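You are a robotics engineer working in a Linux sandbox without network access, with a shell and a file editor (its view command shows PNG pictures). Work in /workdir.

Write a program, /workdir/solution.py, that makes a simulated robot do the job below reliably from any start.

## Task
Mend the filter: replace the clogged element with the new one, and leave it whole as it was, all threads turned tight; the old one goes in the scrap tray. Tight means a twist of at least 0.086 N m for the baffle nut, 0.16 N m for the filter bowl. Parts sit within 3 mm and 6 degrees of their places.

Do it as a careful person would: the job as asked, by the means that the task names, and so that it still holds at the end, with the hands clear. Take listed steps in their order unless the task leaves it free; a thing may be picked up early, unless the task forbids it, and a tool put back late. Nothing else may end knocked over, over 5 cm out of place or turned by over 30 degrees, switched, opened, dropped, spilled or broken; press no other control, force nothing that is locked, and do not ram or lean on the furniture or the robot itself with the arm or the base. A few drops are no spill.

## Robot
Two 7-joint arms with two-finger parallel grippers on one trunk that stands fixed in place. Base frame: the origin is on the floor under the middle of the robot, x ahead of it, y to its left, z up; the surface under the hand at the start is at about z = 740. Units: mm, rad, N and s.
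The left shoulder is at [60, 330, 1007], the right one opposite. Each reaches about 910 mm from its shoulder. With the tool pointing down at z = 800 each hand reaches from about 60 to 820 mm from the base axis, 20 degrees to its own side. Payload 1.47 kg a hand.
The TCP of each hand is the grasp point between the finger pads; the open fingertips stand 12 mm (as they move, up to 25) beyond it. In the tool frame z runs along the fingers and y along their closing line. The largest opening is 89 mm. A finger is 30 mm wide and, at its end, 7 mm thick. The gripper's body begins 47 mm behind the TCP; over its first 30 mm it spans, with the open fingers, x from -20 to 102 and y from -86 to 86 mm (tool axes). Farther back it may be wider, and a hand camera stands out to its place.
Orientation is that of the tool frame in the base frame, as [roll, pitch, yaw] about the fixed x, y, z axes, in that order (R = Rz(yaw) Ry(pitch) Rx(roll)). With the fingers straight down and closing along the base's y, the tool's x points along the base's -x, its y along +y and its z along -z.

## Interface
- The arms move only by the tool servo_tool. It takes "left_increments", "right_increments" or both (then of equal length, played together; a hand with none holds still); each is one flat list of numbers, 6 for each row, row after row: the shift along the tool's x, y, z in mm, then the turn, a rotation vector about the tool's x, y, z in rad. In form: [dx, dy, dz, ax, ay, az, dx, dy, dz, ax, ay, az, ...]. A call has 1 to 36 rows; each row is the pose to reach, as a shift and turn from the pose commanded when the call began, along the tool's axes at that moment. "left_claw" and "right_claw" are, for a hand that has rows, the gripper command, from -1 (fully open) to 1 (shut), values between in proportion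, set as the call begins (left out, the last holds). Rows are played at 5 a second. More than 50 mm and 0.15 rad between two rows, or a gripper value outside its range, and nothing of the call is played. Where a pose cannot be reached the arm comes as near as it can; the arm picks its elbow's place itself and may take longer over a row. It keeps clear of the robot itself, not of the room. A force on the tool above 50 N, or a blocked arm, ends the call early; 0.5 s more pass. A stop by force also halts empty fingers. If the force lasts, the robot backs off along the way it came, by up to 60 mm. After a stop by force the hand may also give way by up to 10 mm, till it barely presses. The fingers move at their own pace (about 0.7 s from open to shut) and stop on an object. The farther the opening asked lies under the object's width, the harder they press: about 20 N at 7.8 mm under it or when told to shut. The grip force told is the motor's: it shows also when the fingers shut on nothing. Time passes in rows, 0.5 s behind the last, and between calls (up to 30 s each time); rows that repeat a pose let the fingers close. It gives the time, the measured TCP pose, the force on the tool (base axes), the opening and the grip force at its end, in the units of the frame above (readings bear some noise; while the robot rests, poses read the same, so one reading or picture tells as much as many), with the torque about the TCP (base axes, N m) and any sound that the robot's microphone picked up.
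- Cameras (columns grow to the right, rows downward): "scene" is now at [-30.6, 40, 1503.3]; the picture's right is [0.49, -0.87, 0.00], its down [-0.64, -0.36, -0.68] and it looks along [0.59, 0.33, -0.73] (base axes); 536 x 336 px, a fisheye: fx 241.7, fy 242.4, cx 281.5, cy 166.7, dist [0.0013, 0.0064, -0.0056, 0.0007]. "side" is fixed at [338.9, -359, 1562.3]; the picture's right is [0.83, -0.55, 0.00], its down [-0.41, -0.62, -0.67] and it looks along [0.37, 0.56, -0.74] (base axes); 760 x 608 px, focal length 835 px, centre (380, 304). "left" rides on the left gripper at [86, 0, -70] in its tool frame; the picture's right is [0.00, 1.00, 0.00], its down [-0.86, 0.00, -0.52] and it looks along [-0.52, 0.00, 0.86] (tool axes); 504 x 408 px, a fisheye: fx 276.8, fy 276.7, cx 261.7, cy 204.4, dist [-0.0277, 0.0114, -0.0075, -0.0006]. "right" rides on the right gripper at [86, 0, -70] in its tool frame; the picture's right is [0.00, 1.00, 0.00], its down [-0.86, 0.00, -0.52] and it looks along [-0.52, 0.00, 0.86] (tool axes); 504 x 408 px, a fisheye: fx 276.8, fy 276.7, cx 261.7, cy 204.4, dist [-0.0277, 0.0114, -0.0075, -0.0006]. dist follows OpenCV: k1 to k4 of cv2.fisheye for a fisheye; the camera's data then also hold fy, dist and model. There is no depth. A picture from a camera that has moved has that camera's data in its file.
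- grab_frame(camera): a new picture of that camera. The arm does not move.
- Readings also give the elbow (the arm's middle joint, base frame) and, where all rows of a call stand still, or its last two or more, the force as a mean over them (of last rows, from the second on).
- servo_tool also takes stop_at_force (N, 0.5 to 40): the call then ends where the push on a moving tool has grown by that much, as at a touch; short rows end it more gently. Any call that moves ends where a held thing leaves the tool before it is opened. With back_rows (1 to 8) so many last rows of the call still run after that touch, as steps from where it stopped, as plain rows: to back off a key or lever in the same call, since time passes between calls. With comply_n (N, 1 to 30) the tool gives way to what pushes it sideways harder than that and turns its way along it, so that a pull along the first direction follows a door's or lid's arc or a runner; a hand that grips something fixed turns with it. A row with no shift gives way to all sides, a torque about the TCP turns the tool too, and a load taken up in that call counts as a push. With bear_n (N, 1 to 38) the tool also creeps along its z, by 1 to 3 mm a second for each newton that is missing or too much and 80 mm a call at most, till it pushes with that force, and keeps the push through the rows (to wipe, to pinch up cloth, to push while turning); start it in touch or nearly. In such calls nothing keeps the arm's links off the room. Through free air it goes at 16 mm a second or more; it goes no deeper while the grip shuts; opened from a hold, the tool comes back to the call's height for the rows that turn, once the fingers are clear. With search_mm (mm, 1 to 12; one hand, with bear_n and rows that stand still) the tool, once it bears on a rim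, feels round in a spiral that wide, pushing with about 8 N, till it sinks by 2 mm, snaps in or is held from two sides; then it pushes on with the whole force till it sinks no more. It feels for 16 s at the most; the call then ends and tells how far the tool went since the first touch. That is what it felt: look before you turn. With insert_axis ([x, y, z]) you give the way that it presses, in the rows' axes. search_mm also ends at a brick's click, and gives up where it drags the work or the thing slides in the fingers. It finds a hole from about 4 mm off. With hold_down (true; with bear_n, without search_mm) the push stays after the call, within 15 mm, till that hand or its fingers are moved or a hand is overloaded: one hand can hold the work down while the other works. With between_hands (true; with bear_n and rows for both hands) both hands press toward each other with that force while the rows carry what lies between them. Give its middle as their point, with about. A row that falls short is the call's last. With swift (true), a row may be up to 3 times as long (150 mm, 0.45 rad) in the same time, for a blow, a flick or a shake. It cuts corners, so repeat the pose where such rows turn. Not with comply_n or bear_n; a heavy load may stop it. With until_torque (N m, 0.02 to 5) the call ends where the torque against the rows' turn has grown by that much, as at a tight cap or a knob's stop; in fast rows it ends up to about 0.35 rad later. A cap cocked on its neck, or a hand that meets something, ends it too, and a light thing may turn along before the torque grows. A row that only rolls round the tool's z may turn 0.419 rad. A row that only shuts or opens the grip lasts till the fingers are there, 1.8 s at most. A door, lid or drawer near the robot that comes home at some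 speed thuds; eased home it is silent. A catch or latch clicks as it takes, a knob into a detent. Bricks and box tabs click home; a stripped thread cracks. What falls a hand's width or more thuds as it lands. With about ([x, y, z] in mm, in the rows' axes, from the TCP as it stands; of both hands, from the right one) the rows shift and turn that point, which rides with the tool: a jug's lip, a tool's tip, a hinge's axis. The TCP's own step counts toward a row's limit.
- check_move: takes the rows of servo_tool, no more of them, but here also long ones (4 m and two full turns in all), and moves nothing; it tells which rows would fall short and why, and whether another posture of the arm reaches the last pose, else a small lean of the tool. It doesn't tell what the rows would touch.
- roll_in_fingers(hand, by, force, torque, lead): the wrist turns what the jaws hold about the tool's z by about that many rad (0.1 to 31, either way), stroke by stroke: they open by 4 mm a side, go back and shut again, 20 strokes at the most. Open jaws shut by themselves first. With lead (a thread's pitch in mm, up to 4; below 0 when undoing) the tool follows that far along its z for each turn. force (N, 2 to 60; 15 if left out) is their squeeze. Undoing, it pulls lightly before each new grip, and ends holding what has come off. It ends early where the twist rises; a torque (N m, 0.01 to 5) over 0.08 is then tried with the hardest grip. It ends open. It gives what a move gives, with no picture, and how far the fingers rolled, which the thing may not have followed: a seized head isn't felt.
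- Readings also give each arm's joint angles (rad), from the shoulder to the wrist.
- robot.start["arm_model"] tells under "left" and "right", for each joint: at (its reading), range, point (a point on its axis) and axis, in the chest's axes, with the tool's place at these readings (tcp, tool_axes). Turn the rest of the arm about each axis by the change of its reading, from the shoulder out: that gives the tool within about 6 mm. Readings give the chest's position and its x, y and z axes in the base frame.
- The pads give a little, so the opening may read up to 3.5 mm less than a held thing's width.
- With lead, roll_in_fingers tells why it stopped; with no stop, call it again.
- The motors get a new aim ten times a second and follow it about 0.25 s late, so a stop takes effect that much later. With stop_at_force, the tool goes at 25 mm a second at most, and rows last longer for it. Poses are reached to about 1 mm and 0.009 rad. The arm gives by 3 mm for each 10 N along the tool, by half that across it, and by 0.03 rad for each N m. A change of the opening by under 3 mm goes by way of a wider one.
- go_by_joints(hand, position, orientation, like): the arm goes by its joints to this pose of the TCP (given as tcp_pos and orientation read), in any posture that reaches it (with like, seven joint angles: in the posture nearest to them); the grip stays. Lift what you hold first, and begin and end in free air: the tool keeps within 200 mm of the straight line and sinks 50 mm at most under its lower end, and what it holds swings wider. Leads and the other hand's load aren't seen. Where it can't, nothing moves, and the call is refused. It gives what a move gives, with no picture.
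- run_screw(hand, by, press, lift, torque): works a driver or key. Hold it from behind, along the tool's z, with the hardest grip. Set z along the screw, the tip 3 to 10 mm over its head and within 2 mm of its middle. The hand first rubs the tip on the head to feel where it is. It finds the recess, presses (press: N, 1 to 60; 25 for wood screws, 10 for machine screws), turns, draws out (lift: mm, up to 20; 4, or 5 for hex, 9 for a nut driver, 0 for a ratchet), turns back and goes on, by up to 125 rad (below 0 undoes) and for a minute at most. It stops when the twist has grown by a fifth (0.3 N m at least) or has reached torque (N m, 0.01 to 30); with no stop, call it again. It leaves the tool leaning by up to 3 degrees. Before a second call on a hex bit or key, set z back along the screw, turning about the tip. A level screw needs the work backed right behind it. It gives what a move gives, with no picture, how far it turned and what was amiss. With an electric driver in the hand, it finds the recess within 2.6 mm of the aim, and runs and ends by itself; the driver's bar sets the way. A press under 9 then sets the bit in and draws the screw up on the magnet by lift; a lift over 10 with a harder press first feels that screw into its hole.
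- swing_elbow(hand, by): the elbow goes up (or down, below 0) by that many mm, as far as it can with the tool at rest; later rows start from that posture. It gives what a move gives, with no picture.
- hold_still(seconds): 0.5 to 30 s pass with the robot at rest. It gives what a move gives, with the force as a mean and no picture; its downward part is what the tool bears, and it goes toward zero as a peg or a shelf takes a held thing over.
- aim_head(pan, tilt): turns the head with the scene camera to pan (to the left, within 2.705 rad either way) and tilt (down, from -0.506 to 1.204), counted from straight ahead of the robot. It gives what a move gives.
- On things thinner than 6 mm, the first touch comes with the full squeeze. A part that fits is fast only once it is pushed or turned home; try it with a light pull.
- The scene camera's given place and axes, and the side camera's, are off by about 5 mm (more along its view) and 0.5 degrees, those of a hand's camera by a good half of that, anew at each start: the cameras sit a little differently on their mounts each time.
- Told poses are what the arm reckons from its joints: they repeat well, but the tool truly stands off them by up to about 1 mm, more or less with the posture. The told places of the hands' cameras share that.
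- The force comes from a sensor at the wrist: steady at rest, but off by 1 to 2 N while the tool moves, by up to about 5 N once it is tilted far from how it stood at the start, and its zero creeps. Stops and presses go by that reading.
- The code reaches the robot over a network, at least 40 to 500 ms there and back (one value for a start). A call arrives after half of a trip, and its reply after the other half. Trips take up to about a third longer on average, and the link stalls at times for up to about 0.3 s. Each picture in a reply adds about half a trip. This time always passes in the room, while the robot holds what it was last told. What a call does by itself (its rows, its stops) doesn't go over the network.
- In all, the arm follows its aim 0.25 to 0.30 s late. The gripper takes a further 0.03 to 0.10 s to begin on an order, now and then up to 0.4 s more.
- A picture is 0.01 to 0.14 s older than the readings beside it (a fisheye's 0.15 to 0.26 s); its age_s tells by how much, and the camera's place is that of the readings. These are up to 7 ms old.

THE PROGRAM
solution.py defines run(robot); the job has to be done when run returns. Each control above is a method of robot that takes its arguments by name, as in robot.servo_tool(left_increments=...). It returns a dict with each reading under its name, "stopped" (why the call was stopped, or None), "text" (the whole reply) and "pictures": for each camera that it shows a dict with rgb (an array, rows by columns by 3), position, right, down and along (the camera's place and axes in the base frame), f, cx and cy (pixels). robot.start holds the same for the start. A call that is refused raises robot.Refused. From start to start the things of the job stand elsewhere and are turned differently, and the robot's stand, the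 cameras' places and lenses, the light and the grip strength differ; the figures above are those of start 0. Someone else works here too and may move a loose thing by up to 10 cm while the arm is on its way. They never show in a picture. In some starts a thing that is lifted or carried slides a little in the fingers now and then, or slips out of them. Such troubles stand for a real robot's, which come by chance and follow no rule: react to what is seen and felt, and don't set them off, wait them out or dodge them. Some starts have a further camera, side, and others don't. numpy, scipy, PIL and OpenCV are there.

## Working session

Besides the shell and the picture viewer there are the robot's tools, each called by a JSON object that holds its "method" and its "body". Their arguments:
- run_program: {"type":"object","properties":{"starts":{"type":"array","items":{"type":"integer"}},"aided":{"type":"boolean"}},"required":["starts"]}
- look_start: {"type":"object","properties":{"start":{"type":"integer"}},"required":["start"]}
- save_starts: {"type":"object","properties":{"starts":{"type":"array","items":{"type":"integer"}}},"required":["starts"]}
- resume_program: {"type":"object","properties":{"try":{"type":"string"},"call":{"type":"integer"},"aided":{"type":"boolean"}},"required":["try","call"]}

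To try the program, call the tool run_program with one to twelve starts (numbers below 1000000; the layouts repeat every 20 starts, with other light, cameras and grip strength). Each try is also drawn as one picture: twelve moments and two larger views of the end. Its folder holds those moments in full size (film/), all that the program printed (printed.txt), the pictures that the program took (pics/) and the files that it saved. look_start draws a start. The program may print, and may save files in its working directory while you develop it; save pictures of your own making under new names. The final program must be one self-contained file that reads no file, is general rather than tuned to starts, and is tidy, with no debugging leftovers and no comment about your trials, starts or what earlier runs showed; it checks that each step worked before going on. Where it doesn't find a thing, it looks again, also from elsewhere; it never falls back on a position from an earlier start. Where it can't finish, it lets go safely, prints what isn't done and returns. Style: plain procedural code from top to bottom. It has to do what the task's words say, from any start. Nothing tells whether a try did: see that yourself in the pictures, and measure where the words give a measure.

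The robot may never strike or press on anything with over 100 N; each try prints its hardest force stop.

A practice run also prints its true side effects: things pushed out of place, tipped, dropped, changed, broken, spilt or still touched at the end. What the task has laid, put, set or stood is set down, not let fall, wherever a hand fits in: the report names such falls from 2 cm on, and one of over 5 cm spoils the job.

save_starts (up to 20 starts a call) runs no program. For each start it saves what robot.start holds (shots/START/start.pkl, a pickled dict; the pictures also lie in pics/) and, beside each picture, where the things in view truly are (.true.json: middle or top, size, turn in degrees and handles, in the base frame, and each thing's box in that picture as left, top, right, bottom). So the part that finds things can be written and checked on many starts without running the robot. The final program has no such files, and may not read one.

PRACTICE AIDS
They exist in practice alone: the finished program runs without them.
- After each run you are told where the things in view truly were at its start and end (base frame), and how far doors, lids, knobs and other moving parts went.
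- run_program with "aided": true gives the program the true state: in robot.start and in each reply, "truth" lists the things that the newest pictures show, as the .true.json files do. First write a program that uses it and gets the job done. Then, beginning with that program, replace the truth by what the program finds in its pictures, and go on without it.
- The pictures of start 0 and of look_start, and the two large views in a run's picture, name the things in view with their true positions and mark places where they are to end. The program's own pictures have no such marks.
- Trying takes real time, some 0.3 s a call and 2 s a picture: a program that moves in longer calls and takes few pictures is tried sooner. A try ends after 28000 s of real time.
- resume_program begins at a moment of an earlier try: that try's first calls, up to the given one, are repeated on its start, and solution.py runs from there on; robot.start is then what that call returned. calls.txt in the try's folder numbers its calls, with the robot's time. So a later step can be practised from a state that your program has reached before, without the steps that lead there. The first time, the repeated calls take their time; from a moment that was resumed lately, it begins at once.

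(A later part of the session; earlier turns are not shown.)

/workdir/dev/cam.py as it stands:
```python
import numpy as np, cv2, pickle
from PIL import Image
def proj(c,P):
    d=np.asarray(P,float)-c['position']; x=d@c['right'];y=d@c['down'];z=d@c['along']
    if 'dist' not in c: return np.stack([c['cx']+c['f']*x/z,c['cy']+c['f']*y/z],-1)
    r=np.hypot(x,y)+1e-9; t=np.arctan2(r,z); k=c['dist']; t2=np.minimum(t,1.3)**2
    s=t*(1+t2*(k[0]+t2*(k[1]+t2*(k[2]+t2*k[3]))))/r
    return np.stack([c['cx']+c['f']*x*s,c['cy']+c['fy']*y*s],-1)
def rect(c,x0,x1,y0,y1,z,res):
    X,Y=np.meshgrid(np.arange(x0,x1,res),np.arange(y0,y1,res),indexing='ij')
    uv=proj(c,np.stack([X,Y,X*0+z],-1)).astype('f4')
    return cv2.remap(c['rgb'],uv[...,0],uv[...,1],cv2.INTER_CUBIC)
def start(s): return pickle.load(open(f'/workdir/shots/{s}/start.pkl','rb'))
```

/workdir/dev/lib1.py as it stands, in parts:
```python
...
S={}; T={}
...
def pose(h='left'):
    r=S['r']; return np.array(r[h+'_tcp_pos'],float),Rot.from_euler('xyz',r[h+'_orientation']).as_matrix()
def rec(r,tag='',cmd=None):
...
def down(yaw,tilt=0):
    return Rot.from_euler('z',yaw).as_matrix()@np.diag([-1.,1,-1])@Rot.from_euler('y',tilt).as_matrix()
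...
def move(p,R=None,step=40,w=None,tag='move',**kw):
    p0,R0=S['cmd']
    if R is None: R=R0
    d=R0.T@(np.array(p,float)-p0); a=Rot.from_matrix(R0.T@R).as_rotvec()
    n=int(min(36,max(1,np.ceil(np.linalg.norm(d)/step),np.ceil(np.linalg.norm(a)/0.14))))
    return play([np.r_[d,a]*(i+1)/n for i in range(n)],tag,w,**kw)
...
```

View /workdir/v/a.png

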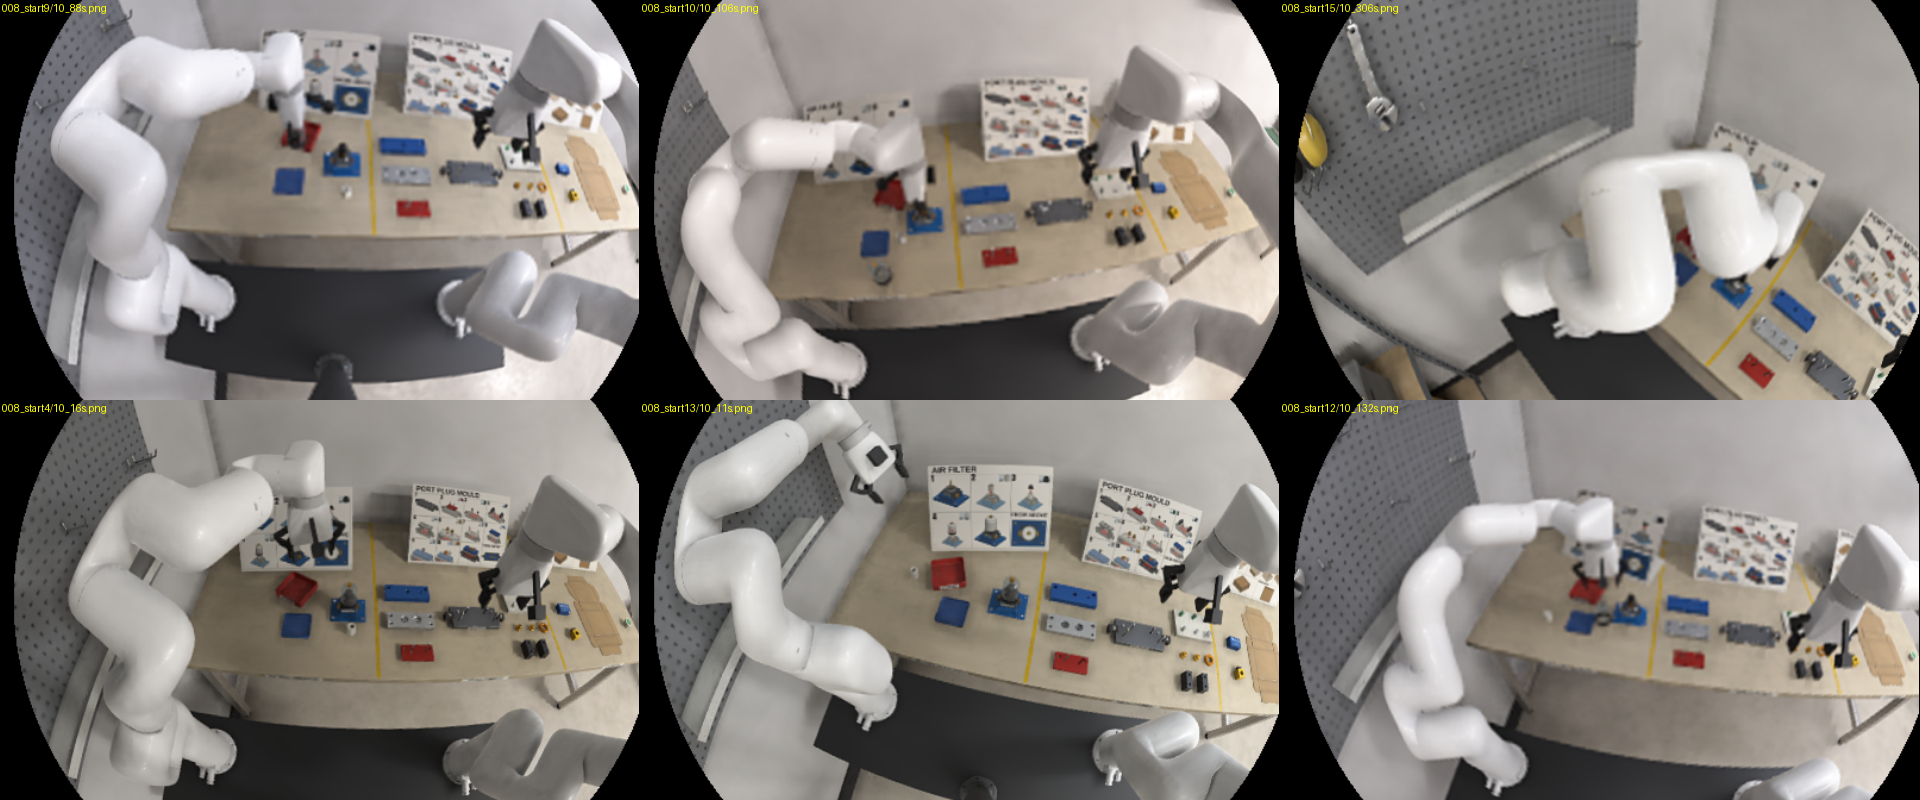

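```bash
cd /workdir; cat > dev/e8.py <<'E'
def run(robot):
    so=sys.stdout; sys.stdout=open('log.txt','w')
    S['robot']=robot; rec(robot.start); L=[]
    def shot(c):
        L.append((c,robot.grab_frame(camera=c)['pictures'][c],S['r']['left_joint angles']))
    def right(p,R):
        for k in range(2):
            p0,R0=pose('right'); d=R0.T@(np.array(p)-p0); a=Rot.from_matrix(R0.T@R).as_rotvec(); n=int(max(np.linalg.norm(d)/40,np.linalg.norm(a)/.14))+1
            rec(robot.servo_tool(right_increments=[float(x) for i in range(n) for x in np.r_[d,a]*(i+1)/n]))
    right([330,-330,1100],down(0))
    move([400,130,1000],down(0.3)); rec(robot.swing_elbow(hand='left',by=100))
    rec(robot.aim_head(pan=1.3,tilt=0.5)); shot('scene')
    rec(robot.aim_head(pan=2.0,tilt=0.5)); shot('scene')
    rec(robot.aim_head(pan=1.0,tilt=0.8)); shot('scene'); shot('side')
    right([420,-150,1100],down(1.9,-0.9)); shot('right')
    right([330,-330,1100],down(0))
    move([330,0,1000],down(0.3)); rec(robot.swing_elbow(hand='left',by=100)); shot('scene'); shot('side')
    move([550,50,1000],down(0.3)); rec(robot.swing_elbow(hand='left',by=100)); shot('scene'); shot('side')
    rec(robot.aim_head(pan=1.3,tilt=0.5)); shot('scene')
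    move([520,200,1000],down(2.)); 
    move([480,230,1030],down(2.6,-0.7)); shot('left')
    pickle.dump((L,robot.start['arm_model']),open('log.pkl','wb'))
    sys.stdout.close(); sys.stdout=so
E
cat dev/lib1.py dev/e8.py > solution.py
```

```text
(no output)
```

{"method": "run_program", "body": {"starts": [12], "aided": true}}

```text
start 12: the program ran to its end; ended at 42 s after 29 calls; force stops 0; side effects: none; picture: runs/009_start12/film.png
truly, at the start (base frame, mm): new element middle [575.0, 368.0, 757.0], turned -15.0 degrees; baffle nut middle [648.0, 90.0, 827.0], turned -90.0 degrees; filter bowl middle [648.0, 90.0, 828.0], turned -90.0 degrees; clogged element middle [648.0, 90.0, 801.0], turned -90.0 degrees; scrap tray top [718.0, 257.0, 744.0], turned -101.0 degrees; ejector plate middle [493.0, -123.0, 772.0], turned -90.0 degrees; core plate middle [608.0, -113.0, 749.0], turned -90.0 degrees; spares tray middle [578.0, 250.0, 746.0], turned -90.0 degrees; cavity plate middle [723.0, -113.0, 751.0], turned -90.0 degrees
truly, at the end (base frame, mm): new element middle [575.0, 368.0, 757.0], turned -15.0 degrees; baffle nut middle [648.0, 90.0, 827.0], turned -90.0 degrees; filter bowl middle [648.0, 90.0, 828.0], turned -90.0 degrees; clogged element middle [648.0, 90.0, 801.0], turned -90.0 degrees; scrap tray top [718.0, 257.0, 744.0], turned -101.0 degrees; spares tray middle [578.0, 250.0, 746.0], turned -90.0 degrees; scrap tray middle [718.0, 257.0, 755.0], turned -101.0 degrees; spacer block middle [493.0, -523.0, 757.0], turned -90.0 degrees; ejector plate middle [493.0, -123.0, 772.0], turned -90.0 degrees
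```

```bash
cd /workdir; cat > dev/kin.py <<'E'
from cam import *
from scipy.spatial.transform import Rotation as Rot
def fk(M,q):
    R=np.eye(3);t=np.array([0,0,1007.]); P=[];A=[]
    for i in range(7):
        p=R@np.array(M['point'][i])+t; a=R@np.array(M['axis'][i]); P.append(p);A.append(a)
        D=Rot.from_rotvec(a*(q[i]-M['at'][i])).as_matrix(); R=D@R; t=D@(t-p)+p
    return np.array(P),np.array(A),R@np.array(M['tcp'])+t,R@np.array(M['tool_axes']).T
E
python3 - <<'E'
import sys; sys.path.insert(0,'dev')
from kin import *
L,M=pickle.load(open('runs/009_start12/log.pkl','rb')); M=M['left']
ims=[]
for k,(c,pic,q) in enumerate(L):
    print(k,c,q,pic['position'])
    if k not in (0,1,4,5,9,10): continue
    P,A,_,_=fk(M,q); s=660/pic['rgb'].shape[1]; im=cv2.resize(pic['rgb'],None,fx=s,fy=s,interpolation=cv2.INTER_CUBIC)
    for j in (1,3,5):
        for d in range(-150,151,50): cv2.circle(im,tuple((proj(pic,P[j]+A[j]*d)*s).astype(int)),3,(255,0,0) if d>0 else (0,0,255) if d<0 else (0,200,0),-1)
    ims.append(np.pad(im,((0,540-im.shape[0]),(0,0),(0,0))))
Image.fromarray(np.vstack([np.hstack(ims[:3]),np.hstack(ims[3:])])).save('v/a.png')
E
```

```text
0 scene [0.754, -0.279, -0.202, 2.229, -0.058, 1.187, -2.258] [ -77.    90.7 1532.3]
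1 scene [0.754, -0.279, -0.202, 2.229, -0.058, 1.187, -2.258] [-141.3   85.6 1532.3]
2 scene [0.754, -0.279, -0.202, 2.229, -0.058, 1.187, -2.258] [ -57.2   70.1 1505.5]
3 side [0.754, -0.279, -0.202, 2.229, -0.058, 1.187, -2.258] [ 741.9 -284.  1607.7]
4 right [0.754, -0.278, -0.202, 2.227, -0.056, 1.187, -2.258] [ 381.1 -303.9 1099.5]
5 scene [0.88, -0.162, 0.005, 2.121, -0.002, 1.183, -1.958] [ -57.2   70.1 1505.5]
6 side [0.88, -0.162, 0.005, 2.121, -0.002, 1.183, -1.958] [ 741.9 -284.  1607.7]
7 scene [0.644, 0.305, -0.147, 1.559, 0.044, 1.281, -2.353] [ -57.2   70.1 1505.5]
8 side [0.644, 0.305, -0.147, 1.559, 0.044, 1.281, -2.353] [ 741.9 -284.  1607.7]
9 scene [0.644, 0.307, -0.147, 1.559, 0.044, 1.281, -2.353] [ -77.    90.7 1532.3]
10 left [0.637, 0.483, -0.435, 1.29, -0.038, 2.072, -0.368] [ 574.6  172.  1027.6]
```

View /workdir/v/a.png

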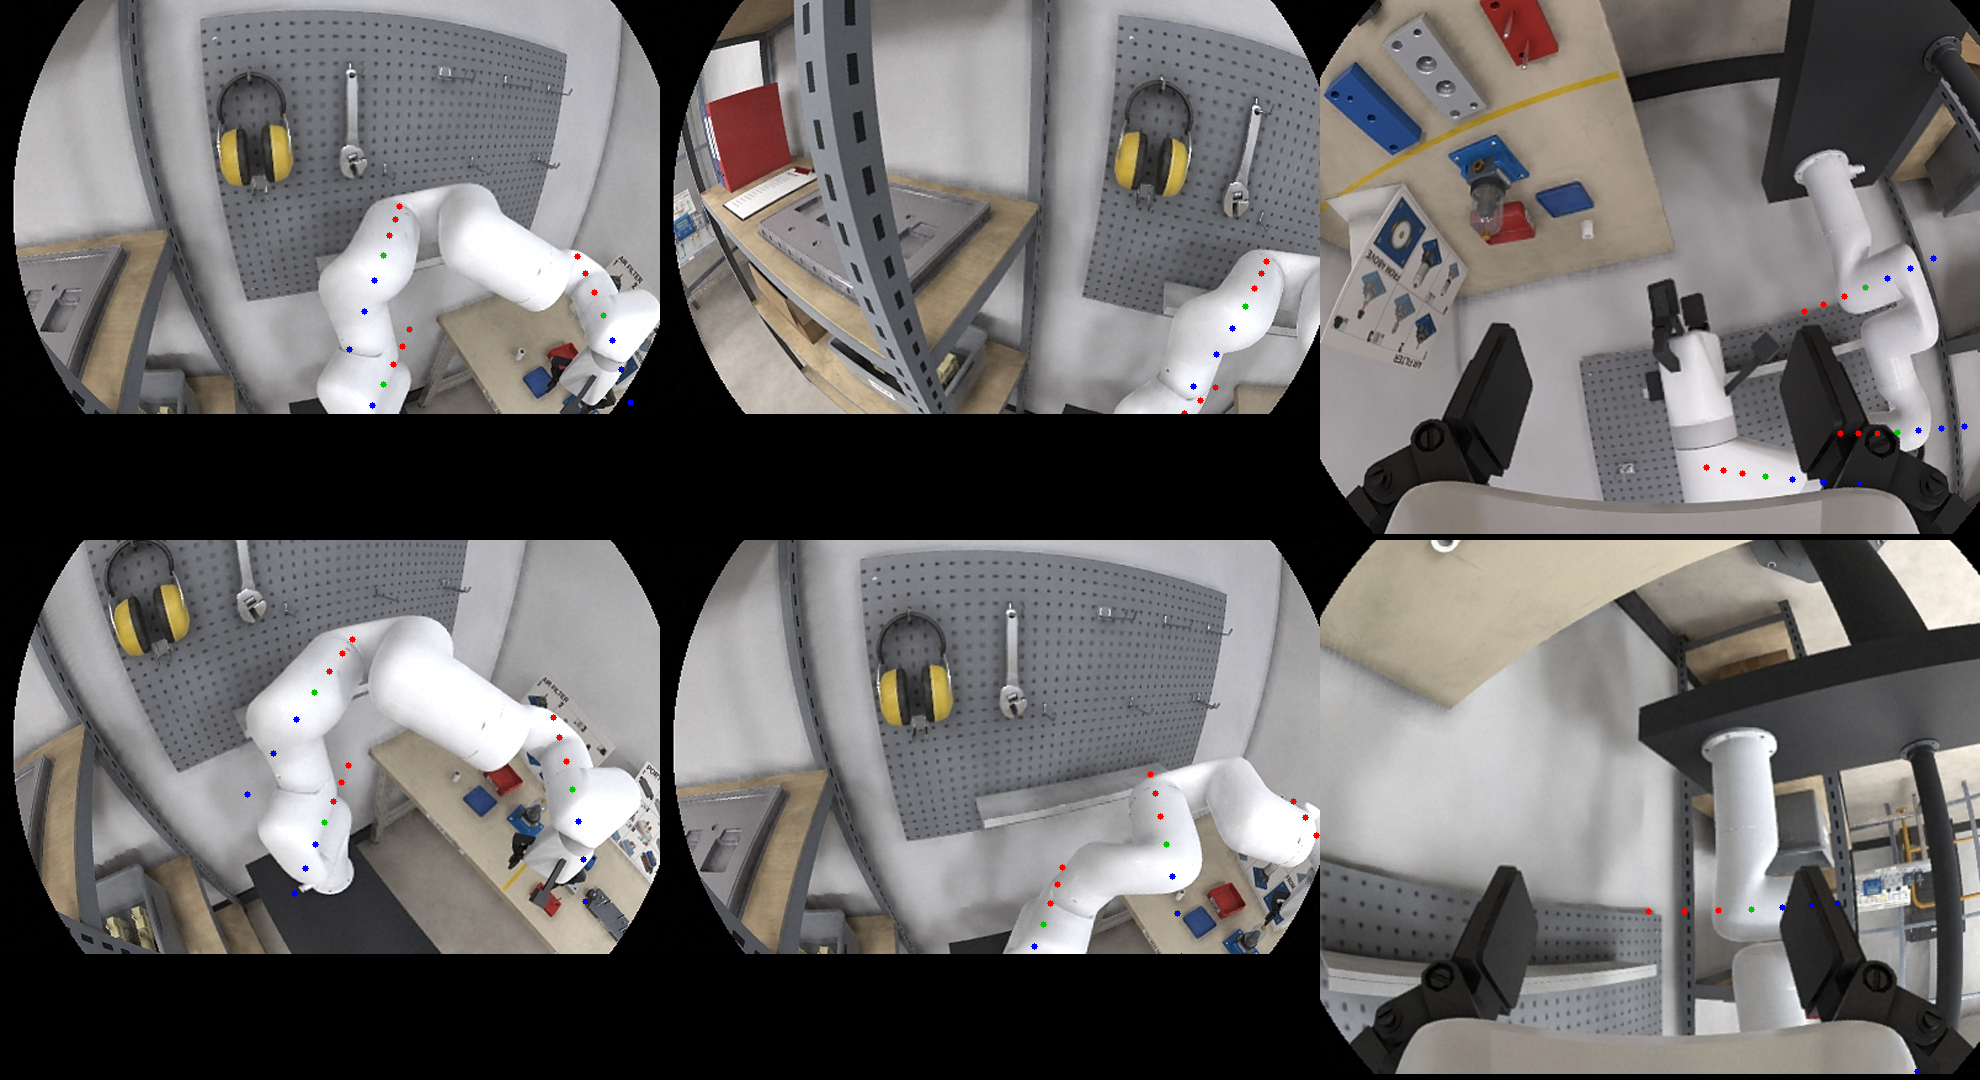

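```bash
cd /workdir; grep -B7 -A2 'left the tool; the comm' runs/008_start8/log.txt | grep -v '   T' | sed -E 's/ err[^F]*F/ F/; s/ j7.*\] IN/ IN/' | cut -c1-170|head -12; echo; grep -B9 'LOST' runs/008_start16/log.txt | grep -v '   T' | sed -E 's/ err[^F]*F/ F/; s/ j7.*\] IN/ IN/' | cut -c1-170 | head -4; echo; grep -E '^spin (0.04|-0.06)' runs/008_start6/log.txt | sed -E 's/ t .*Mz/ Mz/; s/ w .*IN//' | tr '\n' ';'; echo
python3 - <<'E'
import sys,re; sys.path.insert(0,'dev')
from kin import *
from scipy.optimize import least_squares
d=start(13); M=d['arm_model']['left']; q0=np.array(M['at'])
Rt=Rot.from_euler('xyz',[np.pi,0,.3-np.pi]).as_matrix()
def res(q):
    P,A,p,R=fk(M,q); return np.r_[p-[450,150,1080],100*Rot.from_matrix(R@Rt.T).as_rotvec(),.1*(P[3]-[32,228,1285])]
q1=least_squares(res,[2.0,0.5,-1.6,1.85,0.5,1.4,-2.6]).x; print(q0.round(2),q1.round(2))
f=(0.826-q0[6])/(q1[6]-q0[6]); P,A,p,R=fk(M,q0+f*(q1-q0)); print(f,p,P[3])
# pinv check
M=start(16)['arm_model']['left']
def sim(q,dp,dy,n=40):
    q=np.array(q)
    for i in range(n):
        P,A,p,R=fk(M,q); J=np.vstack([np.cross(A,p-P).T/1000,A.T]); q=q+np.linalg.pinv(J)@np.r_[np.array(dp)/1000,0,0,dy]/n
    return q.round(3)
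print(sim([0.691, 0.428, -0.124, 1.525, 0.056, 1.19, -2.084],[0,0,0],4),'vs [1.157, 0.529, -0.737, 1.518, 0.368, 1.236, 1.728]')
print(sim([0.616, -0.024, -0.059, 2.121, -0.005, 1.049, -1.082],[-108,110,0],0),'vs [0.644, -0.555, -0.19, 2.592, -0.115, 1.1, -1.112]')
E=[[float(x) for x in m.group(1).split()] for l in open('runs/008_start6/log.txt') if l.startswith('move') and 'hand)' not in l for m in [re.search(r'err \[([^]]*)\]',l)]]
print(np.percentile(np.abs(E),[50,90,99],axis=0))
E
```

```text
move t 208.2 p [497.2, 39.9, 849.4] F [0.3, 0.0, 0.4] Mz 0.01 w 45.4 g 0.0 j7 -1.429 el [ 112  142 1232]  
move t 210.3 p [497.8, 40.0, 824.4] F [0.3, 0.2, 0.3] Mz 0.01 w 45.4 g 0.0 j7 -1.464 el [ 116  132 1222]  
grip 0 t 211.3 p [497.8, 40.0, 824.4] F [0.0, 0.2, 0.3] Mz 0.02 w 24.8 g 24.8 IN [ 0  0 23] -90.0 0 
up 65.0 t 214.2 p [497.9, 40.4, 888.8] F [0.0, 0.2, 0.0] Mz 0.01 w 24.8 g 25.2 IN [ 0  0 23] -90.0 0 
spin -1.27 t 215.7 p [497.7, 39.5, 889.1] F [0.3, 0.2, 0.2] Mz 0.01 w 24.8 g 24.8 IN [ 0  0 23] -162.0 0 
move t 218.1 p [570.2, 212.7, 889.1] F [0.0, 0.3, 0.2] Mz 0.01 w 0.0 g 20.5 IN [  55 -203  136] 88.0 90 row 5 (left hand): the held thing left the tool; the comman
   X ['heard: thud']
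   STOP stopped in row 5 (left hand): the held thing left the tool; the commanded pose is now the measured one
hold t 220.8 p [570.2, 212.7, 889.0]  F [0.1, 0.2, 0.2] Mz 0.01 w 0.0 g 20.2 IN [  62 -223  136] -92.0 90 

move t 249.3 p [387.4, 66.5, 798.7] F [0.0, 0.1, 1.4] Mz 0.02 w 49.9 g 0.0 j7 -0.302 el [ 226  392 1246]  row 8 (left hand): the force on the tool changed by as much
grip 0 t 250.6 p [388.1, 66.6, 798.5] F [0.3, -0.2, 0.6] Mz 0.01 w 0.0 g 22.9 IN [ 0 -1 41] -114.0 0 
move t 252.4 p [388.3, 67.6, 895.4] F [0.3, 0.0, 1.0] Mz 0.0 w 0.0 g 22.3 IN [  1  -1 138] -114.0 0 
move t 253.5 p [448.2, 90.4, 895.3] F [0.1, -0.3, 0.7] Mz 0.0 w 0.0 g 22.9 IN [ 24  59 138] -114.0 0 

spin 0.04 Mz -0.3 [1 0 7] -88.0 0 ;spin 0.04 Mz -0.27 [1 0 8] -86.0 0 ;spin 0.04 Mz -0.27 [1 0 8] -83.0 0 ;spin 0.04 Mz -0.24 [1 0 8] -81.0 0 ;spin 0.04 Mz -0.05 [ 0  0 22] -88.0 0 ;spin 0.04 Mz -0.04 [ 0  0 22] -85.0 0 ;spin 0.04 Mz 0.0 [ 0  0 22] -83.0 0 ;spin 0.04 Mz -0.02 [ 0  0 22] -81.0 0 ;spin -0.06 Mz 0.21 [ 1  0 22] 110.0 0 ;spin -0.06 Mz 0.17 [1 0 8] 144.0 0 ;spin -0.06 Mz 0.2 [1 0 8] 141.0 0 ;spin -0.06 Mz 0.25 [1 0 8] 137.0 0 ;spin -0.06 Mz 0.3 [1 0 8] 134.0 0 ;
[-1.53 -0.32  1.06  1.84  0.28  1.46  2.62] [ 2.28  0.42 -2.09  1.88  0.36  1.48 -2.72]
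0.33607678047395 [ 497.66003071  365.4282199  1063.09631474] [  90.98711969  337.60224119 1302.99319357]
[ 1.162  0.54  -0.75   1.502  0.377  1.252  1.721] vs [1.157, 0.529, -0.737, 1.518, 0.368, 1.236, 1.728]
[ 0.557 -0.547 -0.106  2.595 -0.065  1.096 -1.145] vs [0.644, -0.555, -0.19, 2.592, -0.115, 1.1, -1.112]
[[0.2 0.3 0.2]
 [0.6 0.7 0.6]
 [0.8 1.  0.7]]
```

```bash
cd /workdir
python3 - <<'E'
import sys,glob; sys.path.insert(0,'dev')
from cam import *
o=[]
for f in ['006_start1','008_start6','008_start8','008_start12','008_start15','008_start16']:
    L=pickle.load(open(f'runs/{f}/log.pkl','rb')); c=L[0]['truth']['filter bowl']['centre']
    cal=[l for l in L if l['tag']=='cal']
    o.append(np.vstack([rect(l['pic'],c[0]-65,c[0]+65,c[1]-80,c[1]+80,749,.5) for l in cal[:3]]))
Image.fromarray(np.hstack(o)).save('v/a.png')
E
```

```text
(no output)
```

View /workdir/v/a.png

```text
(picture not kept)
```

```bash
cd /workdir; ls dev runs v | head -150; cat dev/cam.py dev/kin.py dev/mont.py
```

```text
dev:
cam.py
e1.py
e2.py
e3.py
e4.py
e5.py
e6.py
e7.py
e8.py
kin.py
lib0.py
lib1.py
mont.py

runs:
002_start0
003_start0
004_start0
005_start0
006_start1
006_start3
006_start6
006_start7
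007_start16
008_start10
008_start12
008_start13
008_start15
008_start16
008_start2
008_start4
008_start5
008_start6
008_start7
008_start8
008_start9
009_start12

v:
a.png
all_left0.png
all_left1.png
all_right0.png
all_right1.png
all_scene0.png
all_scene1.png
side0.png
import numpy as np, cv2, pickle
from PIL import Image
def proj(c,P):
    d=np.asarray(P,float)-c['position']; x=d@c['right'];y=d@c['down'];z=d@c['along']
    if 'dist' not in c: return np.stack([c['cx']+c['f']*x/z,c['cy']+c['f']*y/z],-1)
    r=np.hypot(x,y)+1e-9; t=np.arctan2(r,z); k=c['dist']; t2=np.minimum(t,1.3)**2
    s=t*(1+t2*(k[0]+t2*(k[1]+t2*(k[2]+t2*k[3]))))/r
    return np.stack([c['cx']+c['f']*x*s,c['cy']+c['fy']*y*s],-1)
def rect(c,x0,x1,y0,y1,z,res):
    X,Y=np.meshgrid(np.arange(x0,x1,res),np.arange(y0,y1,res),indexing='ij')
    uv=proj(c,np.stack([X,Y,X*0+z],-1)).astype('f4')
    return cv2.remap(c['rgb'],uv[...,0],uv[...,1],cv2.INTER_CUBIC)
def start(s): return pickle.load(open(f'/workdir/shots/{s}/start.pkl','rb'))
from cam import *
from scipy.spatial.transform import Rotation as Rot
def fk(M,q):
    R=np.eye(3);t=np.array([0,0,1007.]); P=[];A=[]
    for i in range(7):
        p=R@np.array(M['point'][i])+t; a=R@np.array(M['axis'][i]); P.append(p);A.append(a)
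        D=Rot.from_rotvec(a*(q[i]-M['at'][i])).as_matrix(); R=D@R; t=D@(t-p)+p
    return np.array(P),np.array(A),R@np.array(M['tcp'])+t,R@np.array(M['tool_axes']).T
import sys,numpy as np
from PIL import Image, ImageDraw
# usage: mont.py out cols scale [crop=l,t,r,b] files...
out,cols,sc=sys.argv[1],int(sys.argv[2]),float(sys.argv[3]); fs=sys.argv[4:]
crop=None
if fs[0].startswith('crop='): crop=tuple(map(int,fs[0][5:].split(','))); fs=fs[1:]
ims=[]
for f in fs:
    im=Image.open(f).convert('RGB')
    if crop: im=im.crop(crop)
    im=im.resize((int(im.width*sc),int(im.height*sc)),Image.LANCZOS)
    p=f.split('/'); ImageDraw.Draw(im).text((2,2),(p[-3]+'/' if len(p)>2 else '')+p[-1],fill=(255,255,0)); ims.append(im)
w=max(i.width for i in ims);h=max(i.height for i in ims)
M=Image.new('RGB',(w*cols,h*((len(ims)+cols-1)//cols)))
for k,i in enumerate(ims): M.paste(i,(k%cols*w,k//cols*h))
M.save(out); print(M.size)
```

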